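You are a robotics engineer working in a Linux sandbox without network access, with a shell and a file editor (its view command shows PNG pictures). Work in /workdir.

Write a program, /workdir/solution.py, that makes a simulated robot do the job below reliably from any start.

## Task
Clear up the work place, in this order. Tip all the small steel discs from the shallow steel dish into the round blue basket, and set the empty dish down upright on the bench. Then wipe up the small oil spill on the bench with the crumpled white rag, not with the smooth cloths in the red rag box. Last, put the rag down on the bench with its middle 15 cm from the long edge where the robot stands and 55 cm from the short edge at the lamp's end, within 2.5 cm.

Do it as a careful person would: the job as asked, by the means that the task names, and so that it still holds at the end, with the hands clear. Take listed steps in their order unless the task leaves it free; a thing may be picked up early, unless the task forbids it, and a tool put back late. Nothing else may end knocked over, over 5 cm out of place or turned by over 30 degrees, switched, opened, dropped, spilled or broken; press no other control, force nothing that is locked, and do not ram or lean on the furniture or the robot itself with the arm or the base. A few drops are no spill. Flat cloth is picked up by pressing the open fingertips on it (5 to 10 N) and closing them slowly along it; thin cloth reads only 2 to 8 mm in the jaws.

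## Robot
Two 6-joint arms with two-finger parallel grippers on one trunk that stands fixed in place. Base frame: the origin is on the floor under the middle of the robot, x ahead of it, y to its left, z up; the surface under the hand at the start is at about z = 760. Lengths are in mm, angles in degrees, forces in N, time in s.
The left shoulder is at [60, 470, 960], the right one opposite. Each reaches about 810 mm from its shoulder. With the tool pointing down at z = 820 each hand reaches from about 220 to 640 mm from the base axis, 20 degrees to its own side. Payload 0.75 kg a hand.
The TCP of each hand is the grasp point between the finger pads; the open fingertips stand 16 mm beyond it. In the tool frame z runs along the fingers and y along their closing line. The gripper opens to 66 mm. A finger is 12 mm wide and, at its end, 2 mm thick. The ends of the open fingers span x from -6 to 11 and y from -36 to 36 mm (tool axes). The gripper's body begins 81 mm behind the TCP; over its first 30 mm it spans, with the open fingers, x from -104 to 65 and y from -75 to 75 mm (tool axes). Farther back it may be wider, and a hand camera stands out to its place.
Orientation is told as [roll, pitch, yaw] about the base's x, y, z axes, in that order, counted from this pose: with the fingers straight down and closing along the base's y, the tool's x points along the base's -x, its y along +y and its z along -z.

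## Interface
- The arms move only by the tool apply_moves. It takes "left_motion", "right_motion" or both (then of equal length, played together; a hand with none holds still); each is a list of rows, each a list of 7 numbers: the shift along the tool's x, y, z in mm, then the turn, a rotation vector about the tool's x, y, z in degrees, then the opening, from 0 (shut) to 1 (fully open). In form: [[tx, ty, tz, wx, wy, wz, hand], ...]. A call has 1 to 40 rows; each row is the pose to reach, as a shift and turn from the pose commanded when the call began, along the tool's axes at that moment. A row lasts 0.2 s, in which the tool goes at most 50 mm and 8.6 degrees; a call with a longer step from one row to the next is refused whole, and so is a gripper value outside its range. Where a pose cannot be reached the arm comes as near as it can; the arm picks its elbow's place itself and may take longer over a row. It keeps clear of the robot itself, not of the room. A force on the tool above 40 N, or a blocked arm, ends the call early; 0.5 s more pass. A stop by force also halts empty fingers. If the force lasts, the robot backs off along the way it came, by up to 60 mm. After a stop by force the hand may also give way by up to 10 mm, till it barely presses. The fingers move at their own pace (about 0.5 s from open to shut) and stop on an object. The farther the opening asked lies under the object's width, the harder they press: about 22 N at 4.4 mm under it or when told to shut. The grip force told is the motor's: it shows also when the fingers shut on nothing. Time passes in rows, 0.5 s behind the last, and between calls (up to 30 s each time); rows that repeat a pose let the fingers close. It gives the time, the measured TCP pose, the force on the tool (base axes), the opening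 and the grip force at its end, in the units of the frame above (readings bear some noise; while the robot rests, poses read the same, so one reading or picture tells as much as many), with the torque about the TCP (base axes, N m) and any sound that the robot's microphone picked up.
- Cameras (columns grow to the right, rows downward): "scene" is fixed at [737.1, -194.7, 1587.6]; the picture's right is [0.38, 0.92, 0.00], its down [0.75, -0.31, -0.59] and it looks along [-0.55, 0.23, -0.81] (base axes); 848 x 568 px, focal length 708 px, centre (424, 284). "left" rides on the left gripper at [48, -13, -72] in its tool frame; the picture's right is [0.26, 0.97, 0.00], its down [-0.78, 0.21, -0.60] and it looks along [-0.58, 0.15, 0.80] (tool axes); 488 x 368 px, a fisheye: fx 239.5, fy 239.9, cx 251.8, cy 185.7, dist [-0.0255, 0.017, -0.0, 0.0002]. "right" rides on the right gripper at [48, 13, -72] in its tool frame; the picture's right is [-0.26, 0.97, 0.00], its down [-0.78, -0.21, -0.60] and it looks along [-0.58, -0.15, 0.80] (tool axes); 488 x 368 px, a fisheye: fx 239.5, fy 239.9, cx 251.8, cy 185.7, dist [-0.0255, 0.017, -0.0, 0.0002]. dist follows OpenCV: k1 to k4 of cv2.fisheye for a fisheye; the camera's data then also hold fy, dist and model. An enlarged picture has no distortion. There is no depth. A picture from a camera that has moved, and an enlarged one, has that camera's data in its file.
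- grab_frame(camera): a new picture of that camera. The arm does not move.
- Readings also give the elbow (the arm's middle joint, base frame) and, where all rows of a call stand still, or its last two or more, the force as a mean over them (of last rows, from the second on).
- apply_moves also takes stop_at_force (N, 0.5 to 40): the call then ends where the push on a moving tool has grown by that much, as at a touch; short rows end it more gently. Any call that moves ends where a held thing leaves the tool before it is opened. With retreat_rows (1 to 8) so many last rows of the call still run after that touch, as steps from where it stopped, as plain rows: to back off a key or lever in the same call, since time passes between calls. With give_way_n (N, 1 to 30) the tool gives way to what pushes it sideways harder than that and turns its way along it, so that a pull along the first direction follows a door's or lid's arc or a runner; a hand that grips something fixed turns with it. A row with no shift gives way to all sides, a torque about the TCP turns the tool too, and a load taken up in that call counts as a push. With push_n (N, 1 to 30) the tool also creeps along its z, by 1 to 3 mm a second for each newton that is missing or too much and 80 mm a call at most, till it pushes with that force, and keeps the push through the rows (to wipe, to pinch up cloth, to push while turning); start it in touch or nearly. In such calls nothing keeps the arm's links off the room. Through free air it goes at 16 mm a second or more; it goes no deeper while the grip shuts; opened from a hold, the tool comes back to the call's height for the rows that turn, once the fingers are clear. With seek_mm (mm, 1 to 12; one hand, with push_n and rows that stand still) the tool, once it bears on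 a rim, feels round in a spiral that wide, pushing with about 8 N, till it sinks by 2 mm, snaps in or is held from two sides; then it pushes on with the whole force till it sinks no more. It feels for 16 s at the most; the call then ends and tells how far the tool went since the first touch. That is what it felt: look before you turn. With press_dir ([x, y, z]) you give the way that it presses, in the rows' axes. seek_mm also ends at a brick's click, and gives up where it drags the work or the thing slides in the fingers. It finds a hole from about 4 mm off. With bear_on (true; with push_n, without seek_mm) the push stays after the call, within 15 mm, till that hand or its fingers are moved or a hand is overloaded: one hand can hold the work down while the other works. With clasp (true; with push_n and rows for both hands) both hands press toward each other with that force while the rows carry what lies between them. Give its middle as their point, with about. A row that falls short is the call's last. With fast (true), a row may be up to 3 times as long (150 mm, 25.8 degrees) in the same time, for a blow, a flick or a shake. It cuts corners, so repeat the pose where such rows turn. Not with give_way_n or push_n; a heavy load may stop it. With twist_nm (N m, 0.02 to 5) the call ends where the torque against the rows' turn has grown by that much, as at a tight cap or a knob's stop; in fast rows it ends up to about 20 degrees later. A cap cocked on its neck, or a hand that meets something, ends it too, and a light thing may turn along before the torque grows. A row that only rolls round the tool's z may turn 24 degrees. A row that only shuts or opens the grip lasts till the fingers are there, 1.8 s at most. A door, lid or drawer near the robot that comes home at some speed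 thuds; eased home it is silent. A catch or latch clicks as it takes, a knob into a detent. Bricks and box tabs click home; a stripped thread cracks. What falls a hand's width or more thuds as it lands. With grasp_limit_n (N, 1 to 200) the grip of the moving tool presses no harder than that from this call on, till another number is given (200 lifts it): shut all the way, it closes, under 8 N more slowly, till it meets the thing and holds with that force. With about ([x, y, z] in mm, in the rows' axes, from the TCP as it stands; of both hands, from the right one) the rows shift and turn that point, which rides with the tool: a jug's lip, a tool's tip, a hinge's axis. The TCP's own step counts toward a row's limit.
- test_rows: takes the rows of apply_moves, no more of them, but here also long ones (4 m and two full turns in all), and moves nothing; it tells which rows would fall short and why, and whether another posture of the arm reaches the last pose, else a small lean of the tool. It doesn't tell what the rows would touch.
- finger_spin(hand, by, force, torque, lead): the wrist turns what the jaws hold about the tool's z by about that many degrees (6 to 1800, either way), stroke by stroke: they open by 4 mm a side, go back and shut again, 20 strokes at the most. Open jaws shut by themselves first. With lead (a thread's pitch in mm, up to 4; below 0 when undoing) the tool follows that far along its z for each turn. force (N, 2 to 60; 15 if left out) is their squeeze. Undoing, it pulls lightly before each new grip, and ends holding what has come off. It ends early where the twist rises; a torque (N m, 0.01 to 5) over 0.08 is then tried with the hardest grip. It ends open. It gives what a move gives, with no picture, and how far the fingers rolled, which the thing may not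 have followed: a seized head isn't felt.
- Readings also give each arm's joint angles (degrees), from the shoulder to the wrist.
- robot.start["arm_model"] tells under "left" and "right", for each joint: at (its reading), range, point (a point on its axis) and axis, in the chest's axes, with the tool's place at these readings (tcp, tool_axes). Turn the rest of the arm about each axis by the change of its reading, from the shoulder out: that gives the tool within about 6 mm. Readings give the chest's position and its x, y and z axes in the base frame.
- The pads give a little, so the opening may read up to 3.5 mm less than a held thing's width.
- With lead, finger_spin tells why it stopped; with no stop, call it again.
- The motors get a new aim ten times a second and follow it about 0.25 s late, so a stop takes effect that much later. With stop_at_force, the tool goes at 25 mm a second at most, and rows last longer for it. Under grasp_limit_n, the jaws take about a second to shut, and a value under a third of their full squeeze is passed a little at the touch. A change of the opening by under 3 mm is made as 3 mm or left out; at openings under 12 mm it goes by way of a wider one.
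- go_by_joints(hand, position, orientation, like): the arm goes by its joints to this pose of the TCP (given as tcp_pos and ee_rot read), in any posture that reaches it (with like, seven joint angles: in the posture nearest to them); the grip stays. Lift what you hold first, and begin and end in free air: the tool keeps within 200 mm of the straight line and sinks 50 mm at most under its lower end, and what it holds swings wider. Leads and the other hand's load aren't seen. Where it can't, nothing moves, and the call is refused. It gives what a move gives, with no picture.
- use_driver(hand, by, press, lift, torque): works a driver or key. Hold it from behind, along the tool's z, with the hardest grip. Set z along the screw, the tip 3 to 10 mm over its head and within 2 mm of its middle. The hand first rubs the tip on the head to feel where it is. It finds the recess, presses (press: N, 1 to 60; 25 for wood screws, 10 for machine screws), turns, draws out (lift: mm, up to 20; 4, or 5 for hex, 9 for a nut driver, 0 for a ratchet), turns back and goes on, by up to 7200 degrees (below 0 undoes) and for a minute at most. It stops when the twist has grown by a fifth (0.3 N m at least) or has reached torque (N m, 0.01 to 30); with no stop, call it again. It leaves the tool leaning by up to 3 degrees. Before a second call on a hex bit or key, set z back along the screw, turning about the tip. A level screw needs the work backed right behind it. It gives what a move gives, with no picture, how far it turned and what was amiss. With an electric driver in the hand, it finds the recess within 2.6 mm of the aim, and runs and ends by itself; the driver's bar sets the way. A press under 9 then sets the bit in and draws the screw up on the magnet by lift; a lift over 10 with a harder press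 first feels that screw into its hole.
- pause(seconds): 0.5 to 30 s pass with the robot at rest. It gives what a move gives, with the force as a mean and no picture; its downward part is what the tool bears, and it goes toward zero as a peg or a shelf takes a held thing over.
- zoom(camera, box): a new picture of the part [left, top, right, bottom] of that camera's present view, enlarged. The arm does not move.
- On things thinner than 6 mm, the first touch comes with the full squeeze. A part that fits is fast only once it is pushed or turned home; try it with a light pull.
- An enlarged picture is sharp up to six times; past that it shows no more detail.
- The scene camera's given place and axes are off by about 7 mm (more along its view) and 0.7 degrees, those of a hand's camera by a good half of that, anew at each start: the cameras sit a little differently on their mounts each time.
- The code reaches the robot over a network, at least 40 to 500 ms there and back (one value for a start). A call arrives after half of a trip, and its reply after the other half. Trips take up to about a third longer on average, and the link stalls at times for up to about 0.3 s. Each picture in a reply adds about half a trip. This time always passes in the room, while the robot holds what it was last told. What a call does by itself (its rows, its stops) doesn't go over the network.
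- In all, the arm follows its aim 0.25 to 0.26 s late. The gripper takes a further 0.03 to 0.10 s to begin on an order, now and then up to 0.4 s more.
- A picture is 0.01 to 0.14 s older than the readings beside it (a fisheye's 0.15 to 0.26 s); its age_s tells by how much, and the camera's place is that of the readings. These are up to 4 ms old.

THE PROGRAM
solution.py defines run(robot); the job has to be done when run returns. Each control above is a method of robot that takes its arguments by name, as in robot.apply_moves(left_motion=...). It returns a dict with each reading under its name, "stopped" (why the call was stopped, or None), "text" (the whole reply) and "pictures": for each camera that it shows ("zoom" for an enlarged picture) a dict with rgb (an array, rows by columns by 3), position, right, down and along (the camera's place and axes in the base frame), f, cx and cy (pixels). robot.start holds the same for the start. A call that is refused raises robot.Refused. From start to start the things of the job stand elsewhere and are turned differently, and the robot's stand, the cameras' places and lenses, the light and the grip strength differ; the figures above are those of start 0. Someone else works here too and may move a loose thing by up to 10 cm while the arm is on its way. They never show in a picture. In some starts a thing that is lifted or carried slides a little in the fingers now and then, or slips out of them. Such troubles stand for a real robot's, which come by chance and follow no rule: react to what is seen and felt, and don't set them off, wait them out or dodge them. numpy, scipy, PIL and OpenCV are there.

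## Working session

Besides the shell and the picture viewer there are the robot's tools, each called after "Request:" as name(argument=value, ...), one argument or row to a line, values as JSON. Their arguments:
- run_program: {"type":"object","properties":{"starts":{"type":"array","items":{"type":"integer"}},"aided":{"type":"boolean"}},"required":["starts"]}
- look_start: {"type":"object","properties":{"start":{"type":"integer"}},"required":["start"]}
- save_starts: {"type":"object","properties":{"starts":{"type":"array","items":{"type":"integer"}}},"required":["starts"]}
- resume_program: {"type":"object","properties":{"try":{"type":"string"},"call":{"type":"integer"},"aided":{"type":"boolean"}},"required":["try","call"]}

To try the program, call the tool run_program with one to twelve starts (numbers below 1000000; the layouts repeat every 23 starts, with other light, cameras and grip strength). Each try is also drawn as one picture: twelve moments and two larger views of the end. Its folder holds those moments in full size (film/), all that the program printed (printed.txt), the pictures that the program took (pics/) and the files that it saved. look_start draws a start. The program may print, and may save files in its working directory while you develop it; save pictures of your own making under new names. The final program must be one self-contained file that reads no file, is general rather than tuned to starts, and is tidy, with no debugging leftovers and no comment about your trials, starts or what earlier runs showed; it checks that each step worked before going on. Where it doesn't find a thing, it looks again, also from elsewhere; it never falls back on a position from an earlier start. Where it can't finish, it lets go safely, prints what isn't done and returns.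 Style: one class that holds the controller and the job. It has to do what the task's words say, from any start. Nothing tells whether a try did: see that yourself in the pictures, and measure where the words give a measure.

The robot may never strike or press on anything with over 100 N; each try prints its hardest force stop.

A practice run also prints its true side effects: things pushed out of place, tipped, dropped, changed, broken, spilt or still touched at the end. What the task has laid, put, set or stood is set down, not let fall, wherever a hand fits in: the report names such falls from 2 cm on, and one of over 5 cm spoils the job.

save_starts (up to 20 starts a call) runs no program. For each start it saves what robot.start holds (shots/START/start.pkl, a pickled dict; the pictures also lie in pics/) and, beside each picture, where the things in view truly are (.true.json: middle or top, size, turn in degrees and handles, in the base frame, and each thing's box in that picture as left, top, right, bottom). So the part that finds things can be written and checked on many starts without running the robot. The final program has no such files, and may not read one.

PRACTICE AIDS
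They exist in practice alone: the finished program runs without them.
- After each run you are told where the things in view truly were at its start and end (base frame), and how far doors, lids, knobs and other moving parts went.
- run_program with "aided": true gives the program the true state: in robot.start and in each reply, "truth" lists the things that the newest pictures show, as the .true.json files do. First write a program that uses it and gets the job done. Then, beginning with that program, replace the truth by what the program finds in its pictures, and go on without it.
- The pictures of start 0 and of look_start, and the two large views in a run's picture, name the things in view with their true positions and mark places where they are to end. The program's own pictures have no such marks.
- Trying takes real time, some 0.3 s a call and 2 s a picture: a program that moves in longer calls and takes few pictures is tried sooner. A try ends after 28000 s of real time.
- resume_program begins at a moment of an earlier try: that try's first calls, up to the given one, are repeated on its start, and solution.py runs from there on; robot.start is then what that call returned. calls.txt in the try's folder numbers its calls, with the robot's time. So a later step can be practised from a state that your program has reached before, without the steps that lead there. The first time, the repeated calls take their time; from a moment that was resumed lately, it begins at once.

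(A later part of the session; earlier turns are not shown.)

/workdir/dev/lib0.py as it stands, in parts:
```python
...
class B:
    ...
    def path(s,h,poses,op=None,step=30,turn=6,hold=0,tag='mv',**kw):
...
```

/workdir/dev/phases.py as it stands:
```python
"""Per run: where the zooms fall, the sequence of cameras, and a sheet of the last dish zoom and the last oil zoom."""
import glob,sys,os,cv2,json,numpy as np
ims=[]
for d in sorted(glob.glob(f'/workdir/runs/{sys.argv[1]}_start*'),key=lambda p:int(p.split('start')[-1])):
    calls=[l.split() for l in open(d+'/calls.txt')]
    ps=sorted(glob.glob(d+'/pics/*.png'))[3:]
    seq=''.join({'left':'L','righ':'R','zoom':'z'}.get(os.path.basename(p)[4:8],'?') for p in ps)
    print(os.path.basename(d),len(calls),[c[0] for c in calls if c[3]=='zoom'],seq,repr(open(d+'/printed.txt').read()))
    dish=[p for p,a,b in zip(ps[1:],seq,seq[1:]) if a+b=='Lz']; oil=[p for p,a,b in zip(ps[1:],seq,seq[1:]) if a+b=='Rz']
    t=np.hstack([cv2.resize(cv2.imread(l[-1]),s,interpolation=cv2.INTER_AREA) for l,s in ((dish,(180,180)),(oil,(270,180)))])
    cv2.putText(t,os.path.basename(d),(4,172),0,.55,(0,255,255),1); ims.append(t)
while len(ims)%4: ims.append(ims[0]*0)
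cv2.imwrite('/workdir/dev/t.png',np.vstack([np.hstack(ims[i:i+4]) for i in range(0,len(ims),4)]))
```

Request:
run_program(
  starts=[4646,4647,4648,4649,4650,4651,4652,4653,4654,4655,4656,4657],
  aided=false,
)

```text
start 4646: the program ran to its end; ended at 280 s after 125 calls; force stops 0; side effects: none; picture: runs/045_start4646/film.png
truly, at the start (base frame, mm): steel sample dish middle [278.0, 94.0, 772.0], turned 168.0 degrees; blue basket middle [445.0, 40.0, 793.0], turned -90.0 degrees; sample disc middle [266.0, 96.0, 765.0], turned -95.0 degrees; sample disc middle [282.0, 82.0, 765.0], turned -95.0 degrees; sample disc middle [286.0, 103.0, 765.0], turned -130.0 degrees; sample disc middle [246.0, 101.0, 765.0], turned -157.0 degrees; sample disc middle [253.0, 73.0, 765.0], turned 175.0 degrees; sample disc middle [279.0, 61.0, 765.0], turned -146.0 degrees; sample disc middle [304.0, 74.0, 765.0], turned -143.0 degrees; sample disc middle [310.0, 102.0, 765.0], turned 174.0 degrees; sample disc middle [292.0, 124.0, 765.0], turned 174.0 degrees; sample disc middle [263.0, 123.0, 765.0], turned -72.0 degrees; white rag middle [313.0, -197.0, 768.0], its own corners [[227.0, -219.0, 760.0], [348.0, -282.0, 760.0], [387.0, -169.0, 764.0], [282.0, -105.0, 760.0]], 76% lying open; dimmer dial middle [557.0, 136.0, 797.0], turned to 0.0 degrees (shut 0.0, open 270.0); lamp dimmer middle [582.0, 244.0, 794.0], turned -5.0 degrees; small red box middle [594.0, -72.0, 798.0], turned -98.0 degrees
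truly, at the end (base frame, mm): steel sample dish middle [422.0, 432.0, 772.0], turned 168.0 degrees; blue basket middle [445.0, 40.0, 793.0], turned -90.0 degrees; sample disc middle [474.0, 60.0, 765.0], turned 165.0 degrees; sample disc middle [454.0, 74.0, 765.0], turned -94.0 degrees; sample disc middle [437.0, 74.0, 767.0], turned 140.0 degrees; sample disc middle [468.0, 24.0, 765.0], turned 108.0 degrees; sample disc middle [471.0, 44.0, 767.0], turned 126.0 degrees; sample disc middle [464.0, 46.0, 766.0], turned -11.0 degrees; sample disc middle [432.0, 63.0, 768.0], turned -139.0 degrees; sample disc middle [469.0, 66.0, 767.0], turned 75.0 degrees; sample disc middle [437.0, 49.0, 767.0], turned 52.0 degrees; sample disc middle [450.0, 67.0, 766.0], turned 105.0 degrees; white rag middle [329.0, 271.0, 769.0], its own corners [[398.0, 261.0, 760.0], [327.0, 276.0, 762.0], [299.0, 269.0, 762.0], [332.0, 253.0, 762.0]], 27% lying open; steel disc middle [316.0, -377.0, 764.0], turned -13.0 degrees; steel disc middle [336.0, -377.0, 764.0], turned 27.0 degrees; steel disc middle [320.0, -369.0, 761.0], turned -67.0 degrees
truly, parts that move: dimmer dial turns from 0 (shut) to 270 (open) degrees: 0 at the start, 0 to 0 on the way, 0 at the end

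start 4647: the program ran to its end; ended at 333 s after 154 calls; force stops 0; side effects: none; picture: runs/045_start4647/film.png
truly, at the start (base frame, mm): steel sample dish middle [273.0, 178.0, 772.0], turned -14.0 degrees; blue basket middle [445.0, 40.0, 793.0], turned -90.0 degrees; sample disc middle [285.0, 175.0, 765.0], turned 83.0 degrees; sample disc middle [270.0, 190.0, 765.0], turned 83.0 degrees; sample disc middle [265.0, 169.0, 765.0], turned 48.0 degrees; sample disc middle [305.0, 170.0, 765.0], turned 20.0 degrees; sample disc middle [299.0, 198.0, 765.0], turned -7.0 degrees; sample disc middle [274.0, 211.0, 765.0], turned 32.0 degrees; sample disc middle [248.0, 199.0, 765.0], turned 35.0 degrees; sample disc middle [241.0, 171.0, 765.0], turned -8.0 degrees; sample disc middle [258.0, 149.0, 765.0], turned -8.0 degrees; sample disc middle [287.0, 148.0, 765.0], turned 106.0 degrees; green bench top top [635.0, -650.0, 760.0], turned -90.0 degrees; white rag middle [313.0, -197.0, 768.0], its own corners [[227.0, -219.0, 760.0], [349.0, -282.0, 760.0], [387.0, -168.0, 764.0], [282.0, -105.0, 760.0]], 76% lying open; dimmer dial middle [557.0, 136.0, 797.0], turned to 0.0 degrees (shut 0.0, open 270.0); lamp dimmer middle [582.0, 244.0, 794.0], turned -4.0 degrees
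truly, at the end (base frame, mm): steel sample dish middle [415.0, 438.0, 772.0], turned -23.0 degrees; blue basket middle [445.0, 40.0, 793.0], turned -90.0 degrees; sample disc middle [468.0, 66.0, 766.0], turned 155.0 degrees; sample disc middle [441.0, 63.0, 769.0], turned 35.0 degrees; sample disc middle [438.0, 69.0, 768.0], turned 11.0 degrees; sample disc middle [479.0, 49.0, 767.0], turned -102.0 degrees; sample disc middle [462.0, 49.0, 766.0], turned 140.0 degrees; sample disc middle [449.0, 65.0, 771.0], turned -22.0 degrees; sample disc middle [441.0, 39.0, 765.0], turned -143.0 degrees; white rag middle [348.0, 276.0, 771.0], its own corners [[361.0, 240.0, 760.0], [370.0, 260.0, 768.0], [343.0, 293.0, 760.0], [320.0, 301.0, 761.0]], 21% lying open; steel disc middle [316.0, -377.0, 764.0], turned -13.0 degrees; steel disc middle [320.0, -369.0, 761.0], turned -67.0 degrees; steel disc middle [336.0, -377.0, 764.0], turned 27.0 degrees; steel disc middle [313.0, -390.0, 763.0], turned -11.0 degrees; steel disc middle [303.0, -384.0, 761.0], turned -59.0 degrees; steel disc middle [346.0, -364.0, 761.0], turned -9.0 degrees
truly, parts that move: dimmer dial turns from 0 (shut) to 270 (open) degrees: 0 at the start, 0 to 0 on the way, 0 at the end

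start 4648: the program ran to its end; ended at 237 s after 125 calls; force stops 0; side effects: none; picture: runs/045_start4648/film.png
truly, at the start (base frame, mm): steel sample dish middle [268.0, 134.0, 772.0], turned 108.0 degrees; blue basket middle [445.0, 40.0, 793.0], turned -90.0 degrees; sample disc middle [264.0, 146.0, 765.0], turned -155.0 degrees; sample disc middle [260.0, 125.0, 765.0], turned -155.0 degrees; sample disc middle [280.0, 132.0, 765.0], turned 170.0 degrees; sample disc middle [258.0, 165.0, 765.0], turned 142.0 degrees; sample disc middle [237.0, 145.0, 765.0], turned 115.0 degrees; sample disc middle [240.0, 117.0, 765.0], turned 154.0 degrees; sample disc middle [264.0, 102.0, 765.0], turned 157.0 degrees; sample disc middle [291.0, 111.0, 765.0], turned 114.0 degrees; sample disc middle [300.0, 137.0, 765.0], turned 114.0 degrees; sample disc middle [286.0, 161.0, 765.0], turned -132.0 degrees; white rag middle [313.0, -197.0, 768.0], its own corners [[227.0, -219.0, 760.0], [349.0, -282.0, 760.0], [387.0, -168.0, 764.0], [282.0, -105.0, 760.0]], 76% lying open; dimmer dial middle [557.0, 136.0, 797.0], turned to 0.0 degrees (shut 0.0, open 270.0); small red box middle [594.0, -72.0, 798.0], turned -98.0 degrees; lamp dimmer middle [582.0, 244.0, 794.0], turned -4.0 degrees
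truly, at the end (base frame, mm): steel sample dish middle [418.0, 433.0, 772.0], turned 99.0 degrees; blue basket middle [445.0, 40.0, 793.0], turned -90.0 degrees; sample disc middle [446.0, 69.0, 766.0], turned -39.0 degrees; sample disc middle [457.0, 73.0, 765.0], turned 3.0 degrees; sample disc middle [467.0, 66.0, 766.0], turned -33.0 degrees; sample disc middle [475.0, 30.0, 765.0], turned 63.0 degrees; sample disc middle [455.0, 22.0, 765.0], turned -124.0 degrees; sample disc middle [465.0, 40.0, 768.0], turned 9.0 degrees; sample disc middle [460.0, 51.0, 767.0], turned -145.0 degrees; sample disc middle [445.0, 53.0, 767.0], turned 164.0 degrees; sample disc middle [426.0, 68.0, 765.0], turned -76.0 degrees; white rag middle [347.0, 272.0, 771.0], its own corners [[359.0, 225.0, 760.0], [381.0, 247.0, 760.0], [374.0, 295.0, 760.0], [313.0, 279.0, 760.0]], 24% lying open; steel disc middle [317.0, -377.0, 764.0], turned -13.0 degrees; steel disc middle [336.0, -377.0, 764.0], turned 27.0 degrees; steel disc middle [320.0, -369.0, 761.0], turned -67.0 degrees; steel disc middle [313.0, -390.0, 763.0], turned -11.0 degrees
truly, parts that move: dimmer dial turns from 0 (shut) to 270 (open) degrees: 0 at the start, 0 to 0 on the way, 0 at the end

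start 4649: the program ran to its end; ended at 251 s after 124 calls; force stops 0; side effects: none; picture: runs/045_start4649/film.png
truly, at the start (base frame, mm): steel sample dish middle [261.0, 132.0, 772.0], turned 130.0 degrees; blue basket middle [445.0, 40.0, 793.0], turned -90.0 degrees; sample disc middle [253.0, 141.0, 765.0], turned -133.0 degrees; sample disc middle [257.0, 120.0, 765.0], turned -133.0 degrees; sample disc middle [273.0, 134.0, 765.0], turned -168.0 degrees; sample disc middle [240.0, 157.0, 765.0], turned 165.0 degrees; sample disc middle [228.0, 131.0, 765.0], turned 137.0 degrees; sample disc middle [241.0, 106.0, 765.0], turned 177.0 degrees; sample disc middle [269.0, 100.0, 765.0], turned 180.0 degrees; sample disc middle [291.0, 119.0, 765.0], turned 136.0 degrees; sample disc middle [290.0, 147.0, 765.0], turned 136.0 degrees; sample disc middle [267.0, 164.0, 765.0], turned -110.0 degrees; green bench top top [635.0, -650.0, 760.0], turned -90.0 degrees; white rag middle [313.0, -197.0, 768.0], its own corners [[227.0, -219.0, 760.0], [349.0, -282.0, 760.0], [387.0, -168.0, 764.0], [282.0, -105.0, 760.0]], 76% lying open; passed disc middle [451.0, -310.0, 770.0], turned -61.0 degrees; passed disc middle [429.0, -329.0, 769.0], turned 62.0 degrees
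truly, at the end (base frame, mm): steel sample dish middle [426.0, 438.0, 772.0], turned 125.0 degrees; blue basket middle [445.0, 40.0, 793.0], turned -90.0 degrees; sample disc middle [477.0, 43.0, 767.0], turned 52.0 degrees; sample disc middle [474.0, 58.0, 768.0], turned 173.0 degrees; sample disc middle [470.0, 62.0, 766.0], turned 161.0 degrees; sample disc middle [474.0, 30.0, 766.0], turned -92.0 degrees; sample disc middle [471.0, 33.0, 765.0], turned -77.0 degrees; sample disc middle [447.0, 49.0, 765.0], turned -51.0 degrees; sample disc middle [462.0, 69.0, 766.0], turned -111.0 degrees; sample disc middle [444.0, 61.0, 766.0], turned 138.0 degrees; sample disc middle [430.0, 63.0, 767.0], turned -144.0 degrees; sample disc middle [448.0, 75.0, 765.0], turned -86.0 degrees; white rag middle [342.0, 274.0, 770.0], its own corners [[373.0, 237.0, 760.0], [384.0, 256.0, 760.0], [323.0, 289.0, 771.0], [327.0, 271.0, 769.0]], 27% lying open; steel disc middle [316.0, -377.0, 764.0], turned -13.0 degrees; steel disc middle [336.0, -377.0, 764.0], turned 27.0 degrees; steel disc middle [320.0, -369.0, 761.0], turned -67.0 degrees
truly, parts that move: dimmer dial turns from 0 (shut) to 270 (open) degrees: 0 at the start, 0 to 0 on the way, 0 at the end

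start 4650: the program ran to its end; ended at 241 s after 124 calls; force stops 0; side effects: none; picture: runs/045_start4650/film.png
truly, at the start (base frame, mm): steel sample dish middle [308.0, 223.0, 772.0], turned 52.0 degrees; blue basket middle [445.0, 40.0, 793.0], turned -90.0 degrees; sample disc middle [315.0, 233.0, 765.0], turned 149.0 degrees; sample disc middle [296.0, 225.0, 765.0], turned 149.0 degrees; sample disc middle [313.0, 212.0, 765.0], turned 114.0 degrees; sample disc middle [328.0, 249.0, 765.0], turned 86.0 degrees; sample disc middle [300.0, 255.0, 765.0], turned 59.0 degrees; sample disc middle [278.0, 237.0, 765.0], turned 98.0 degrees; sample disc middle [279.0, 209.0, 765.0], turned 101.0 degrees; sample disc middle [301.0, 191.0, 765.0], turned 58.0 degrees; sample disc middle [329.0, 198.0, 765.0], turned 58.0 degrees; sample disc middle [341.0, 223.0, 765.0], turned 172.0 degrees; green bench top top [635.0, -650.0, 760.0], turned -90.0 degrees; white rag middle [313.0, -197.0, 768.0], its own corners [[227.0, -219.0, 760.0], [349.0, -282.0, 760.0], [387.0, -168.0, 764.0], [282.0, -105.0, 760.0]], 76% lying open; lamp dimmer middle [582.0, 244.0, 794.0], turned -4.0 degrees; dimmer dial middle [557.0, 136.0, 797.0], turned to 0.0 degrees (shut 0.0, open 270.0)
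truly, at the end (base frame, mm): steel sample dish middle [413.0, 437.0, 772.0], turned 42.0 degrees; blue basket middle [445.0, 40.0, 793.0], turned -90.0 degrees; sample disc middle [453.0, 65.0, 766.0], turned 29.0 degrees; sample disc middle [475.0, 50.0, 767.0], turned -100.0 degrees; sample disc middle [449.0, 47.0, 765.0], turned 95.0 degrees; sample disc middle [469.0, 54.0, 769.0], turned -24.0 degrees; sample disc middle [451.0, 74.0, 766.0], turned 126.0 degrees; sample disc middle [473.0, 61.0, 766.0], turned 81.0 degrees; sample disc middle [472.0, 22.0, 765.0], turned -128.0 degrees; sample disc middle [468.0, 42.0, 765.0], turned 139.0 degrees; sample disc middle [446.0, 59.0, 768.0], turned 56.0 degrees; sample disc middle [431.0, 68.0, 765.0], turned -168.0 degrees; white rag middle [346.0, 276.0, 769.0], its own corners [[366.0, 237.0, 760.0], [388.0, 257.0, 767.0], [360.0, 309.0, 762.0], [311.0, 290.0, 766.0]], 30% lying open; steel disc middle [316.0, -377.0, 764.0], turned -13.0 degrees; steel disc middle [336.0, -377.0, 764.0], turned 27.0 degrees; steel disc middle [320.0, -369.0, 761.0], turned -67.0 degrees
truly, parts that move: dimmer dial turns from 0 (shut) to 270 (open) degrees: 0 at the start, 0 to 0 on the way, 0 at the end

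start 4651: the program ran to its end; ended at 340 s after 134 calls; force stops 0; side effects: none; picture: runs/045_start4651/film.png
truly, at the start (base frame, mm): steel sample dish middle [319.0, 213.0, 772.0], turned 59.0 degrees; blue basket middle [445.0, 40.0, 793.0], turned -90.0 degrees; sample disc middle [325.0, 223.0, 765.0], turned 155.0 degrees; sample disc middle [307.0, 213.0, 765.0], turned 156.0 degrees; sample disc middle [325.0, 202.0, 765.0], turned 121.0 degrees; sample disc middle [336.0, 241.0, 765.0], turned 93.0 degrees; sample disc middle [308.0, 244.0, 765.0], turned 65.0 degrees; sample disc middle [288.0, 223.0, 765.0], turned 105.0 degrees; sample disc middle [292.0, 195.0, 765.0], turned 108.0 degrees; sample disc middle [316.0, 181.0, 765.0], turned 64.0 degrees; sample disc middle [342.0, 190.0, 765.0], turned 65.0 degrees; sample disc middle [351.0, 217.0, 765.0], turned 179.0 degrees; white rag middle [313.0, -197.0, 768.0], its own corners [[227.0, -219.0, 760.0], [348.0, -282.0, 760.0], [387.0, -169.0, 764.0], [282.0, -105.0, 760.0]], 76% lying open; dimmer dial middle [557.0, 136.0, 797.0], turned to 0.0 degrees (shut 0.0, open 270.0); passed disc middle [450.0, -310.0, 770.0], turned -61.0 degrees; passed disc middle [429.0, -329.0, 769.0], turned 62.0 degrees
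truly, at the end (base frame, mm): steel sample dish middle [417.0, 431.0, 772.0], turned 56.0 degrees; blue basket middle [445.0, 40.0, 793.0], turned -90.0 degrees; sample disc middle [454.0, 78.0, 768.0], turned 117.0 degrees; sample disc middle [456.0, 33.0, 765.0], turned -113.0 degrees; sample disc middle [448.0, 53.0, 766.0], turned 33.0 degrees; sample disc middle [436.0, 69.0, 766.0], turned 147.0 degrees; sample disc middle [468.0, 65.0, 765.0], turned 102.0 degrees; sample disc middle [474.0, 46.0, 765.0], turned -59.0 degrees; sample disc middle [465.0, 21.0, 766.0], turned -123.0 degrees; sample disc middle [455.0, 46.0, 766.0], turned 4.0 degrees; sample disc middle [431.0, 49.0, 766.0], turned -149.0 degrees; sample disc middle [420.0, 63.0, 766.0], turned -143.0 degrees; white rag middle [344.0, 276.0, 768.0], its own corners [[324.0, 239.0, 760.0], [380.0, 252.0, 761.0], [361.0, 299.0, 762.0], [311.0, 295.0, 764.0]], 29% lying open; steel disc middle [316.0, -377.0, 764.0], turned -13.0 degrees; steel disc middle [320.0, -369.0, 761.0], turned -67.0 degrees; steel disc middle [336.0, -377.0, 764.0], turned 27.0 degrees
truly, parts that move: dimmer dial turns from 0 (shut) to 270 (open) degrees: 0 at the start, 0 to 0 on the way, 0 at the end

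start 4652: the program ran to its end; ended at 261 s after 125 calls; force stops 0; side effects: none; picture: runs/045_start4652/film.png
truly, at the start (base frame, mm): steel sample dish middle [364.0, 205.0, 772.0], turned -81.0 degrees; blue basket middle [445.0, 40.0, 793.0], turned -90.0 degrees; sample disc middle [366.0, 193.0, 765.0], turned 16.0 degrees; sample disc middle [374.0, 213.0, 765.0], turned 16.0 degrees; sample disc middle [353.0, 209.0, 765.0], turned -19.0 degrees; sample disc middle [369.0, 173.0, 765.0], turned -47.0 degrees; sample disc middle [392.0, 189.0, 765.0], turned -74.0 degrees; sample disc middle [394.0, 217.0, 765.0], turned -35.0 degrees; sample disc middle [373.0, 236.0, 765.0], turned -32.0 degrees; sample disc middle [345.0, 232.0, 765.0], turned -75.0 degrees; sample disc middle [332.0, 207.0, 765.0], turned -75.0 degrees; sample disc middle [342.0, 181.0, 765.0], turned 39.0 degrees; white rag middle [313.0, -197.0, 768.0], its own corners [[227.0, -219.0, 760.0], [348.0, -282.0, 760.0], [387.0, -169.0, 764.0], [282.0, -105.0, 760.0]], 76% lying open; passed disc middle [450.0, -310.0, 770.0], turned -61.0 degrees; passed disc middle [429.0, -329.0, 769.0], turned 62.0 degrees; dimmer dial middle [557.0, 136.0, 797.0], turned to 0.0 degrees (shut 0.0, open 270.0)
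truly, at the end (base frame, mm): steel sample dish middle [419.0, 437.0, 772.0], turned -78.0 degrees; blue basket middle [445.0, 40.0, 793.0], turned -90.0 degrees; sample disc middle [475.0, 48.0, 765.0], turned -163.0 degrees; sample disc middle [457.0, 71.0, 766.0], turned 92.0 degrees; sample disc middle [463.0, 63.0, 765.0], turned 115.0 degrees; sample disc middle [448.0, 40.0, 765.0], turned 30.0 degrees; sample disc middle [427.0, 51.0, 766.0], turned 64.0 degrees; sample disc middle [419.0, 44.0, 765.0], turned 144.0 degrees; sample disc middle [474.0, 57.0, 766.0], turned 9.0 degrees; sample disc middle [443.0, 74.0, 766.0], turned 14.0 degrees; sample disc middle [456.0, 38.0, 766.0], turned -17.0 degrees; sample disc middle [472.0, 29.0, 765.0], turned -60.0 degrees; white rag middle [346.0, 274.0, 770.0], its own corners [[336.0, 233.0, 760.0], [381.0, 249.0, 760.0], [362.0, 273.0, 761.0], [314.0, 324.0, 777.0]], 29% lying open; steel disc middle [316.0, -377.0, 764.0], turned -13.0 degrees; steel disc middle [320.0, -369.0, 761.0], turned -67.0 degrees; steel disc middle [336.0, -377.0, 764.0], turned 27.0 degrees
truly, parts that move: dimmer dial turns from 0 (shut) to 270 (open) degrees: 0 at the start, 0 to 0 on the way, 0 at the end

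start 4653: the program ran to its end; ended at 239 s after 124 calls; force stops 0; side effects: none; picture: runs/045_start4653/film.png
truly, at the start (base frame, mm): steel sample dish middle [265.0, 200.0, 772.0], turned 116.0 degrees; blue basket middle [445.0, 40.0, 793.0], turned -90.0 degrees; sample disc middle [260.0, 211.0, 765.0], turned -147.0 degrees; sample disc middle [258.0, 190.0, 765.0], turned -147.0 degrees; sample disc middle [277.0, 199.0, 765.0], turned 178.0 degrees; sample disc middle [251.0, 229.0, 765.0], turned 151.0 degrees; sample disc middle [233.0, 207.0, 765.0], turned 123.0 degrees; sample disc middle [240.0, 179.0, 765.0], turned 162.0 degrees; sample disc middle [265.0, 167.0, 765.0], turned 165.0 degrees; sample disc middle [291.0, 180.0, 765.0], turned 122.0 degrees; sample disc middle [297.0, 208.0, 765.0], turned 122.0 degrees; sample disc middle [279.0, 229.0, 765.0], turned -124.0 degrees; white rag middle [313.0, -197.0, 768.0], its own corners [[227.0, -219.0, 760.0], [348.0, -282.0, 760.0], [387.0, -169.0, 764.0], [282.0, -105.0, 760.0]], 76% lying open; lamp dimmer middle [582.0, 244.0, 794.0], turned -5.0 degrees; dimmer dial middle [557.0, 136.0, 797.0], turned to 0.0 degrees (shut 0.0, open 270.0); passed disc middle [450.0, -310.0, 770.0], turned -61.0 degrees
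truly, at the end (base frame, mm): steel sample dish middle [419.0, 431.0, 772.0], turned 111.0 degrees; blue basket middle [445.0, 40.0, 793.0], turned -90.0 degrees; sample disc middle [439.0, 58.0, 766.0], turned -26.0 degrees; sample disc middle [477.0, 25.0, 767.0], turned -160.0 degrees; sample disc middle [418.0, 60.0, 765.0], turned -62.0 degrees; sample disc middle [478.0, 54.0, 765.0], turned -87.0 degrees; sample disc middle [458.0, 46.0, 766.0], turned -19.0 degrees; sample disc middle [482.0, 37.0, 767.0], turned 48.0 degrees; sample disc middle [446.0, 53.0, 765.0], turned 25.0 degrees; sample disc middle [458.0, 9.0, 765.0], turned 111.0 degrees; sample disc middle [470.0, 62.0, 766.0], turned 165.0 degrees; sample disc middle [450.0, 75.0, 766.0], turned 171.0 degrees; white rag middle [346.0, 271.0, 769.0], its own corners [[365.0, 241.0, 768.0], [375.0, 245.0, 768.0], [336.0, 280.0, 760.0], [313.0, 282.0, 760.0]], 31% lying open; steel disc middle [316.0, -377.0, 764.0], turned -13.0 degrees; steel disc middle [336.0, -377.0, 764.0], turned 27.0 degrees; steel disc middle [320.0, -369.0, 761.0], turned -67.0 degrees
truly, parts that move: dimmer dial turns from 0 (shut) to 270 (open) degrees: 0 at the start, 0 to 0 on the way, 0 at the end

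start 4654: the program ran to its end; ended at 298 s after 124 calls; force stops 0; side effects: none; picture: runs/045_start4654/film.png
truly, at the start (base frame, mm): steel sample dish middle [286.0, 165.0, 772.0], turned 83.0 degrees; blue basket middle [445.0, 40.0, 793.0], turned -90.0 degrees; sample disc middle [287.0, 177.0, 765.0], turned 180.0 degrees; sample disc middle [275.0, 160.0, 765.0], turned -180.0 degrees; sample disc middle [296.0, 158.0, 765.0], turned 145.0 degrees; sample disc middle [290.0, 197.0, 765.0], turned 117.0 degrees; sample disc middle [263.0, 188.0, 765.0], turned 90.0 degrees; sample disc middle [254.0, 162.0, 765.0], turned 129.0 degrees; sample disc middle [268.0, 137.0, 765.0], turned 132.0 degrees; sample disc middle [297.0, 134.0, 765.0], turned 89.0 degrees; sample disc middle [317.0, 154.0, 765.0], turned 89.0 degrees; sample disc middle [314.0, 182.0, 765.0], turned -157.0 degrees; white rag middle [313.0, -197.0, 768.0], its own corners [[227.0, -219.0, 760.0], [348.0, -282.0, 760.0], [387.0, -169.0, 764.0], [282.0, -105.0, 760.0]], 76% lying open; dimmer dial middle [557.0, 136.0, 797.0], turned to 0.0 degrees (shut 0.0, open 270.0); lamp dimmer middle [582.0, 244.0, 794.0], turned -5.0 degrees; passed disc middle [450.0, -310.0, 770.0], turned -61.0 degrees
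truly, at the end (base frame, mm): steel sample dish middle [418.0, 431.0, 772.0], turned 74.0 degrees; blue basket middle [445.0, 40.0, 793.0], turned -90.0 degrees; sample disc middle [447.0, 74.0, 765.0], turned 63.0 degrees; sample disc middle [467.0, 43.0, 765.0], turned -129.0 degrees; sample disc middle [462.0, 73.0, 768.0], turned 45.0 degrees; sample disc middle [444.0, 75.0, 767.0], turned 158.0 degrees; sample disc middle [475.0, 66.0, 768.0], turned 110.0 degrees; sample disc middle [466.0, 46.0, 766.0], turned 157.0 degrees; sample disc middle [474.0, 21.0, 766.0], turned -49.0 degrees; sample disc middle [445.0, 48.0, 765.0], turned 154.0 degrees; sample disc middle [441.0, 48.0, 766.0], turned 158.0 degrees; sample disc middle [421.0, 47.0, 765.0], turned -137.0 degrees; white rag middle [355.0, 265.0, 768.0], its own corners [[361.0, 227.0, 760.0], [390.0, 220.0, 760.0], [367.0, 277.0, 771.0], [316.0, 282.0, 767.0]], 31% lying open; steel disc middle [316.0, -377.0, 764.0], turned -13.0 degrees; steel disc middle [336.0, -377.0, 764.0], turned 27.0 degrees; steel disc middle [320.0, -369.0, 761.0], turned -67.0 degrees
truly, parts that move: dimmer dial turns from 0 (shut) to 270 (open) degrees: 0 at the start, 0 to 0 on the way, 0 at the end

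start 4655: the program ran to its end; ended at 240 s after 126 calls; force stops 0; side effects: none; picture: runs/045_start4655/film.png
truly, at the start (base frame, mm): steel sample dish middle [374.0, 263.0, 772.0], turned -146.0 degrees; blue basket middle [495.0, 90.0, 793.0], turned -90.0 degrees; sample disc middle [364.0, 256.0, 765.0], turned -50.0 degrees; sample disc middle [385.0, 258.0, 765.0], turned -49.0 degrees; sample disc middle [373.0, 275.0, 765.0], turned -84.0 degrees; sample disc middle [347.0, 245.0, 765.0], turned -112.0 degrees; sample disc middle [371.0, 230.0, 765.0], turned -140.0 degrees; sample disc middle [398.0, 241.0, 765.0], turned -100.0 degrees; sample disc middle [406.0, 267.0, 765.0], turned -97.0 degrees; sample disc middle [391.0, 291.0, 765.0], turned -141.0 degrees; sample disc middle [362.0, 293.0, 765.0], turned -140.0 degrees; sample disc middle [343.0, 273.0, 765.0], turned -26.0 degrees; white rag middle [363.0, -147.0, 768.0], its own corners [[277.0, -169.0, 760.0], [399.0, -232.0, 760.0], [437.0, -118.0, 764.0], [332.0, -55.0, 760.0]], 76% lying open; dimmer dial middle [607.0, 186.0, 797.0], turned to 0.0 degrees (shut 0.0, open 270.0); lamp dimmer middle [632.0, 294.0, 794.0], turned -4.0 degrees; steel disc middle [370.0, -319.0, 761.0], turned -67.0 degrees
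truly, at the end (base frame, mm): steel sample dish middle [467.0, 478.0, 772.0], turned -147.0 degrees; blue basket middle [495.0, 90.0, 793.0], turned -90.0 degrees; sample disc middle [512.0, 80.0, 765.0], turned -34.0 degrees; sample disc middle [510.0, 109.0, 765.0], turned -65.0 degrees; sample disc middle [494.0, 123.0, 765.0], turned -23.0 degrees; sample disc middle [528.0, 82.0, 766.0], turned 83.0 degrees; sample disc middle [528.0, 102.0, 766.0], turned -100.0 degrees; sample disc middle [500.0, 103.0, 766.0], turned 11.0 degrees; sample disc middle [508.0, 121.0, 766.0], turned 21.0 degrees; sample disc middle [472.0, 117.0, 766.0], turned 168.0 degrees; sample disc middle [506.0, 123.0, 768.0], turned 83.0 degrees; sample disc middle [478.0, 105.0, 765.0], turned -42.0 degrees; green bench top top [685.0, -600.0, 760.0], turned -90.0 degrees; white rag middle [391.0, 320.0, 767.0], its own corners [[376.0, 266.0, 760.0], [429.0, 289.0, 764.0], [395.0, 314.0, 760.0], [358.0, 342.0, 760.0]], 31% lying open; steel disc middle [345.0, -351.0, 763.0], turned -57.0 degrees; steel disc middle [353.0, -334.0, 761.0], turned -59.0 degrees
truly, parts that move: dimmer dial turns from 0 (shut) to 270 (open) degrees: 0 at the start, 0 to 0 on the way, 0 at the end

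start 4656: the program ran to its end; ended at 277 s after 125 calls; force stops 0; side effects: none; picture: runs/045_start4656/film.png
truly, at the start (base frame, mm): steel sample dish middle [304.0, 212.0, 772.0], turned -176.0 degrees; blue basket middle [445.0, 40.0, 793.0], turned -90.0 degrees; sample disc middle [292.0, 211.0, 765.0], turned -79.0 degrees; sample disc middle [311.0, 202.0, 765.0], turned -79.0 degrees; sample disc middle [309.0, 223.0, 765.0], turned -114.0 degrees; sample disc middle [272.0, 209.0, 765.0], turned -141.0 degrees; sample disc middle [286.0, 185.0, 765.0], turned -169.0 degrees; sample disc middle [314.0, 181.0, 765.0], turned -130.0 degrees; sample disc middle [334.0, 200.0, 765.0], turned -127.0 degrees; sample disc middle [332.0, 228.0, 765.0], turned -170.0 degrees; sample disc middle [309.0, 244.0, 765.0], turned -170.0 degrees; sample disc middle [282.0, 236.0, 765.0], turned -56.0 degrees; green bench top top [635.0, -650.0, 760.0], turned -90.0 degrees; white rag middle [313.0, -197.0, 768.0], its own corners [[227.0, -219.0, 760.0], [348.0, -282.0, 760.0], [387.0, -169.0, 764.0], [282.0, -105.0, 760.0]], 76% lying open; dimmer dial middle [557.0, 136.0, 797.0], turned to 0.0 degrees (shut 0.0, open 270.0); lamp dimmer middle [582.0, 244.0, 794.0], turned -5.0 degrees
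truly, at the end (base frame, mm): steel sample dish middle [422.0, 433.0, 772.0], turned 164.0 degrees; blue basket middle [445.0, 40.0, 793.0], turned -90.0 degrees; sample disc middle [448.0, 78.0, 767.0], turned -121.0 degrees; sample disc middle [474.0, 32.0, 766.0], turned 65.0 degrees; sample disc middle [452.0, 39.0, 765.0], turned -85.0 degrees; sample disc middle [452.0, 37.0, 766.0], turned 40.0 degrees; sample disc middle [435.0, 53.0, 765.0], turned -12.0 degrees; sample disc middle [433.0, 65.0, 766.0], turned 44.0 degrees; sample disc middle [465.0, 63.0, 768.0], turned 119.0 degrees; sample disc middle [474.0, 50.0, 766.0], turned -156.0 degrees; white rag middle [346.0, 276.0, 770.0], its own corners [[358.0, 242.0, 760.0], [378.0, 247.0, 764.0], [348.0, 305.0, 763.0], [321.0, 288.0, 763.0]], 27% lying open; steel disc middle [316.0, -377.0, 764.0], turned -13.0 degrees; steel disc middle [336.0, -377.0, 764.0], turned 27.0 degrees; steel disc middle [320.0, -369.0, 761.0], turned -67.0 degrees; steel disc middle [313.0, -390.0, 763.0], turned -11.0 degrees; steel disc middle [303.0, -384.0, 761.0], turned -59.0 degrees
truly, parts that move: dimmer dial turns from 0 (shut) to 270 (open) degrees: 0 at the start, 0 to 0 on the way, 0 at the end

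start 4657: the program ran to its end; ended at 239 s after 126 calls; force stops 0; side effects: none; picture: runs/045_start4657/film.png
truly, at the start (base frame, mm): steel sample dish middle [275.0, 154.0, 772.0], turned -166.0 degrees; blue basket middle [445.0, 40.0, 793.0], turned -90.0 degrees; sample disc middle [263.0, 151.0, 765.0], turned -69.0 degrees; sample disc middle [284.0, 145.0, 765.0], turned -69.0 degrees; sample disc middle [278.0, 166.0, 765.0], turned -104.0 degrees; sample disc middle [243.0, 146.0, 765.0], turned -131.0 degrees; sample disc middle [262.0, 124.0, 765.0], turned -159.0 degrees; sample disc middle [290.0, 125.0, 765.0], turned -119.0 degrees; sample disc middle [307.0, 148.0, 765.0], turned -116.0 degrees; sample disc middle [300.0, 175.0, 765.0], turned -160.0 degrees; sample disc middle [274.0, 187.0, 765.0], turned -160.0 degrees; sample disc middle [249.0, 174.0, 765.0], turned -46.0 degrees; green bench top top [635.0, -650.0, 760.0], turned -90.0 degrees; white rag middle [313.0, -197.0, 768.0], its own corners [[227.0, -219.0, 760.0], [349.0, -282.0, 760.0], [387.0, -168.0, 764.0], [282.0, -105.0, 760.0]], 76% lying open; dimmer dial middle [557.0, 136.0, 797.0], turned to 0.0 degrees (shut 0.0, open 270.0); lamp dimmer middle [582.0, 244.0, 794.0], turned -4.0 degrees
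truly, at the end (base frame, mm): steel sample dish middle [414.0, 434.0, 772.0], turned -172.0 degrees; blue basket middle [445.0, 40.0, 793.0], turned -90.0 degrees; sample disc middle [455.0, 29.0, 767.0], turned 110.0 degrees; sample disc middle [447.0, 55.0, 767.0], turned 151.0 degrees; sample disc middle [468.0, 55.0, 766.0], turned -85.0 degrees; sample disc middle [465.0, 27.0, 767.0], turned -20.0 degrees; sample disc middle [448.0, 40.0, 765.0], turned -45.0 degrees; sample disc middle [445.0, 37.0, 766.0], turned 10.0 degrees; sample disc middle [458.0, 73.0, 766.0], turned 120.0 degrees; sample disc middle [444.0, 65.0, 768.0], turned -5.0 degrees; sample disc middle [451.0, 70.0, 765.0], turned 113.0 degrees; sample disc middle [477.0, 43.0, 765.0], turned 152.0 degrees; white rag middle [351.0, 267.0, 767.0], its own corners [[312.0, 236.0, 766.0], [345.0, 214.0, 760.0], [383.0, 260.0, 760.0], [343.0, 301.0, 766.0]], 30% lying open; steel disc middle [316.0, -377.0, 764.0], turned -13.0 degrees; steel disc middle [320.0, -369.0, 761.0], turned -67.0 degrees; steel disc middle [336.0, -377.0, 764.0], turned 27.0 degrees
truly, parts that move: dimmer dial turns from 0 (shut) to 270 (open) degrees: 0 at the start, 0 to 0 on the way, 0 at the end
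```

```bash
cd /workdir; cmp solution.py dev/core_043.py && echo same; python3 dev/phases.py 045; ls; wc -l solution.py
```

```text
same
045_start4646 125 ['22', '47', '90', '100'] LLLLRLzRLRLzLLLRRRRRzRzLLL ''
045_start4647 154 ['22', '46', '89', '99', '109', '119', '129'] LLLLRLzRLRLzLLLRRRRRzRzRzRzRzLLL ''
045_start4648 125 ['22', '46', '90', '100'] LLLLRLzRLRLzLLLRRRRRzRzLLL ''
045_start4649 124 ['22', '46', '89', '99'] LLLLRLzRLRLzLLLRRRRRzRzLLL ''
045_start4650 124 ['22', '46', '89', '99'] LLLLRLzRLRLzLLLRRRRRzRzLLL ''
045_start4651 134 ['22', '46', '89', '99', '109'] LLLLRLzRLRLzLLLRRRRRzRzRzLLL ''
045_start4652 125 ['22', '47', '90', '100'] LLLLRLzRLRLzLLLRRRRRzRzLLL ''
045_start4653 124 ['22', '46', '89', '99'] LLLLRLzRLRLzLLLRRRRRzRzLLL ''
045_start4654 124 ['22', '46', '89', '99'] LLLLRLzRLRLzLLLRRRRRzRzLLL ''
045_start4655 126 ['22', '47', '91', '101'] LLLLRLzRLRLzLLLRRRRRzRzLLL ''
045_start4656 125 ['22', '46', '89', '99'] LLLLRLzRLRLzLLLRRRRRzRzLLL ''
045_start4657 126 ['22', '46', '90', '100'] LLLLRLzRLRLzLLLRRRRRzRzLLL ''
dev
pics
runs
shots
solution.py
start0
1246 solution.py
```

View /workdir/dev/t.png

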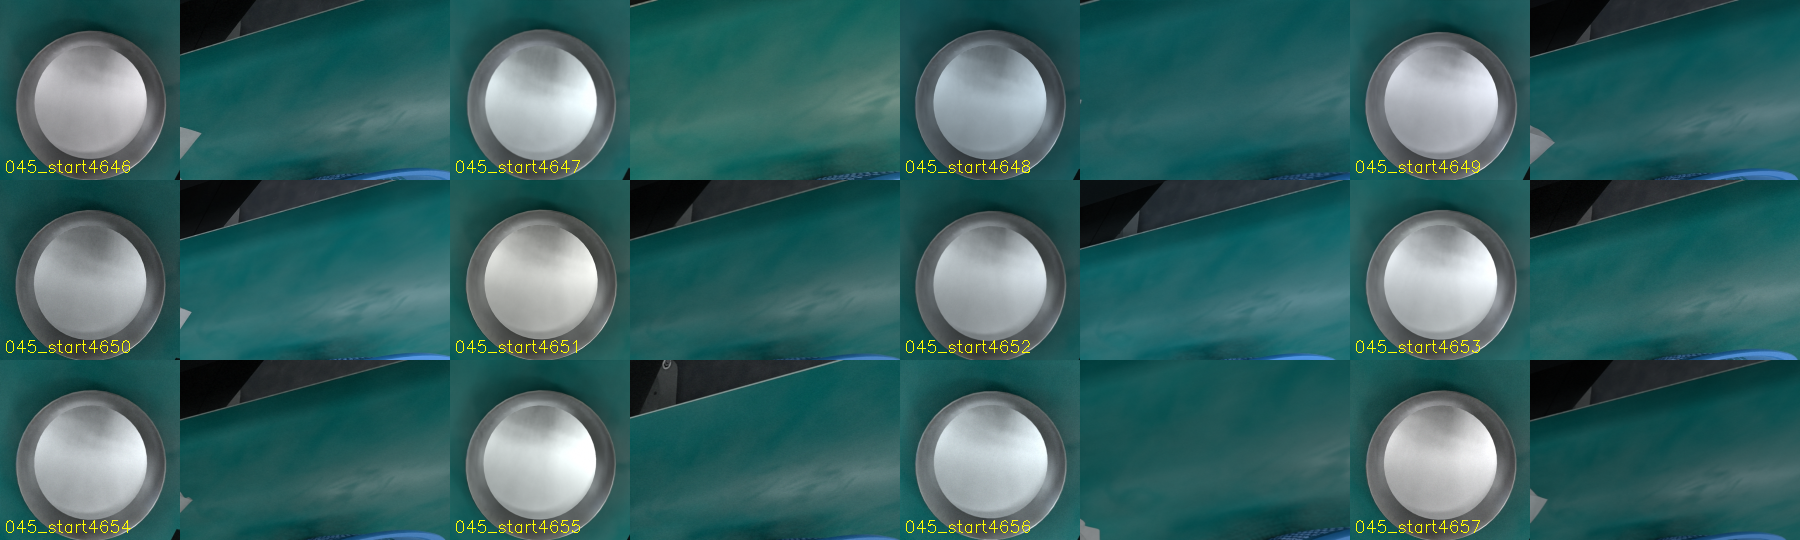

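```bash
cd /workdir; cat dev/phases.py; cat dev/allpics.py; ls runs/045_start4647 runs/045_start4647/pics; cat runs/045_start4647/printed.txt
```

```text
"""Per run: where the zooms fall, the sequence of cameras, and a sheet of the last dish zoom and the last oil zoom."""
import glob,sys,os,cv2,json,numpy as np
ims=[]
for d in sorted(glob.glob(f'/workdir/runs/{sys.argv[1]}_start*'),key=lambda p:int(p.split('start')[-1])):
    calls=[l.split() for l in open(d+'/calls.txt')]
    ps=sorted(glob.glob(d+'/pics/*.png'))[3:]
    seq=''.join({'left':'L','righ':'R','zoom':'z'}.get(os.path.basename(p)[4:8],'?') for p in ps)
    print(os.path.basename(d),len(calls),[c[0] for c in calls if c[3]=='zoom'],seq,repr(open(d+'/printed.txt').read()))
    dish=[p for p,a,b in zip(ps[1:],seq,seq[1:]) if a+b=='Lz']; oil=[p for p,a,b in zip(ps[1:],seq,seq[1:]) if a+b=='Rz']
    t=np.hstack([cv2.resize(cv2.imread(l[-1]),s,interpolation=cv2.INTER_AREA) for l,s in ((dish,(180,180)),(oil,(270,180)))])
    cv2.putText(t,os.path.basename(d),(4,172),0,.55,(0,255,255),1); ims.append(t)
while len(ims)%4: ims.append(ims[0]*0)
cv2.imwrite('/workdir/dev/t.png',np.vstack([np.hstack(ims[i:i+4]) for i in range(0,len(ims),4)]))
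import glob,sys,os,cv2,numpy as np
fs=[f for f in sorted(glob.glob(f'/workdir/runs/{sys.argv[1]}/pics/*.png')) if 'scene' not in f][int(sys.argv[2]):int(sys.argv[3])]
ims=[]
for f in fs:
    im=cv2.resize(cv2.imread(f),(366,276),interpolation=cv2.INTER_AREA); cv2.putText(im,os.path.basename(f),(4,268),0,.55,(0,255,255),1); ims.append(im)
while len(ims)%5: ims.append(ims[0]*0)
cv2.imwrite(sys.argv[4] if len(sys.argv)>4 else '/workdir/dev/t.png',np.vstack([np.hstack(ims[i:i+5]) for i in range(0,len(ims),5)]))
runs/045_start4647:
calls.txt
film
film.png
pics
printed.txt
solution.py

runs/045_start4647/pics:
000_left.json
000_left.png
000_right.json
000_right.png
000_scene.json
000_scene.png
004_left.json
004_left.png
008_left.json
008_left.png
011_left.json
011_left.png
015_left.json
015_left.png
020_right.json
020_right.png
024_left.json
024_left.png
025_zoom.json
025_zoom.png
029_right.json
029_right.png
034_left.json
034_left.png
042_right.json
042_right.png
055_left.json
055_left.png
056_zoom.json
056_zoom.png
061_left.json
061_left.png
064_left.json
064_left.png
068_left.json
068_left.png
073_right.json
073_right.png
076_right.json
076_right.png
080_right.json
080_right.png
083_right.json
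083_right.png
111_right.json
111_right.png
112_zoom.json
112_zoom.png
123_right.json
123_right.png
124_zoom.json
124_zoom.png
135_right.json
135_right.png
136_zoom.json
136_zoom.png
147_right.json
147_right.png
148_zoom.json
148_zoom.png
159_right.json
159_right.png
160_zoom.json
160_zoom.png
169_left.json
169_left.png
172_left.json
172_left.png
185_left.json
185_left.png
```

```bash
cd /workdir; python3 - <<'E'
import cv2,numpy as np,glob,os
ims=[]
for f in sorted(glob.glob('runs/045_start4647/pics/1*_zoom.png'))+sorted(glob.glob('runs/045_start4651/pics/1*_zoom.png')):
    im=cv2.imread(f); print(f,im.shape)
    im=cv2.resize(im,(636,426),interpolation=cv2.INTER_AREA)
    cv2.putText(im,f.split('/')[1][-4:]+' '+os.path.basename(f),(4,416),0,.6,(0,255,255),1); ims.append(im)
while len(ims)%3: ims.append(ims[0]*0)
cv2.imwrite('dev/t2.png',np.vstack([np.hstack(ims[i:i+3]) for i in range(0,len(ims),3)]))
E
grep -n "def " solution.py | sed -n 1,200p
```

```text
runs/045_start4647/pics/112_zoom.png (488, 488, 3)
runs/045_start4647/pics/124_zoom.png (488, 488, 3)
runs/045_start4647/pics/136_zoom.png (488, 488, 3)
runs/045_start4647/pics/148_zoom.png (488, 488, 3)
runs/045_start4647/pics/160_zoom.png (488, 488, 3)
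runs/045_start4651/pics/115_zoom.png (488, 488, 3)
runs/045_start4651/pics/128_zoom.png (488, 488, 3)
runs/045_start4651/pics/140_zoom.png (488, 488, 3)
64:def turn(degrees):
69:def turn_of(axes):
74:def frame(axes, origin):
80:def place(pose, points):
85:def shifted(pose, by):
89:def unit(vectors):
93:def heading(degrees):
97:def ring(centre, radii, z):
102:def tool_at(xy, z, yaw=0.0, pitch=0.0):
107:def between(first, last, step, step_turn):
115:def dish_grip():
122:def dish_at(xy, side, lift=0.0):
127:def lens_angle(angle, dist):
132:def project(view, points):
143:def sight_lines(view, pixels):
155:def on_level(camera, lines, z):
161:def edge_points(view, channel, z, least):
184:def some_of(edges, chosen, most=30):
192:def circles(edges, radius):
217:def border(edges, inward, top):
232:def colours(rgb):
241:def cell_of(points):
247:def disc(radius):
253:def grown(mask, by):
257:def opened(mask, by):
261:def closed(mask, by):
265:def depth_in(mask):
270:def patches(mask, cores, reach, bench, shown):
283:def dark_spots(rgb):
291:def discs_among(points):
298:def under_fingertips(points, pose):
305:    def __init__(self, robot):
331:    def read_pose(self, hand):
335:    def read_joints(self, hand):
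338:    def forward(self, hand, joints):
351:    def inverse(self, hand, target, joints=None):
369:    def shoulder(self, hand):
372:    def true_pose(self, hand, joints, read, state):
378:    def tool(self, hand):
381:    def joints_for(self, hand, pose, near=None):
388:    def at_ease(self, hand, pose):
393:    def joint_path(self, hand, poses, near):
406:    def assume_small_tip_error(self, hand):
413:    def fuse(self, misfit, index, gate=np.inf):
430:    def relocate(self, name, position):
437:    def where(self, name):
440:    def inside(self, name, points, state=None):
448:    def camera_pose(self, view, state):
453:    def fuse_edges(self, view, name, edges):
455:        def misfit(state):
468:    def fuse_fingertips(self, view):
487:        def misfit(state):
498:    def view_of(self, hand, picture):
526:    def register(self, view, names):
543:    def find_border(self, view, name):
552:    def find_rim(self, view, name):
570:    def sample(view, image, points):
578:    def from_above(view, image, z):
586:    def take_in(self, hand, picture, names):
594:    def look(self, hand, names=("basket", "dish", "long", "short"), at_rest=False):
599:    def enlarged(self, view, xy, radius):
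606:    def shows_discs(self, view, points, contrast):
612:    def stray_discs(self, view):
621:    def white_things(self, view, z, thinnest, known=False):
631:    def rag_in(self, view, near=None):
649:    def oil_in(self, view, speck=2.0):
664:    def room(self, level):
671:    def clearance(room, points):
676:    def goal(self):
680:    def free_spot(self, near, radius, allowed=True):
688:    def call(self, control, **arguments):
692:    def holds(self, hand):
695:    def travel(self, hand, pose):
710:    def play(self, hand, aims, openings=None, **options):
729:    def aims_along(self, hand, poses, step, step_turn=6.0):
740:    def move(self, hand, poses, step=30.0, step_turn=6.0, opening=None, **options):
744:    def nudge(self, hand, by, step=10.0):
748:    def rise(self, hand, height):
754:    def centre_over(self, hand, xy, within):
762:    def press(self, hand, force, aims=None, openings=None):
767:    def set_jaws(self, hand, opening, rows=3):
771:    def close_along_bench(self, hand, force):
781:    def park(self, hand):
784:    def facing(self, hand, xy, height, pitch, swing=0.0):
789:    def lack_of_room(self, room, pose):
793:    def reaching(self, hand, xy, spare, hindrance=lambda pose: 0):
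810:    def hand_for(self, xy, hands=("left", "right"), spare=20.0):
820:    def look_down_on(self, hand, xy, height=220.0, swing=0.0):
831:    def views_round(self, hand, xy, height=220.0):
839:    def find(self, name, height=220.0):
846:    def find_rag(self, hand):
857:    def survey(self):
876:    def grip_side(self, xy, liked):
888:    def grasp_dish(self):
914:    def pour_poses(self, lip_side, toward):
925:    def plan_pour(self, start):
934:    def watch_basket(self):
942:    def pour(self, side):
958:    def dish_spot(self):
962:    def set_dish_down(self, spot):
981:    def discs_in_dish(self):
990:    def empty_dish(self):
1007:    def disc_grip(self, hand, cells):
1016:    def fetch_disc(self, xy):
1045:    def lay_disc_in(self, hand):
1054:    def gather_discs(self):
1064:    def note_spill_and_rag(self, view):
1074:    def find_spill(self):
1086:    def pinch_rag(self, hand):
1105:    def lay_rag(self, hand, xy):
1118:    def wipe(self, oil, margin=14.0):
1138:    def oil_traces(self):
1149:    def hand_over_spot(self):
1153:    def wipe_up(self):
1173:    def put_rag_away(self):
1187:    def let_go(self, hand):
1211:    def attempt(self, step, tries):
1223:    def run(self):
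1245:def run(robot):
```

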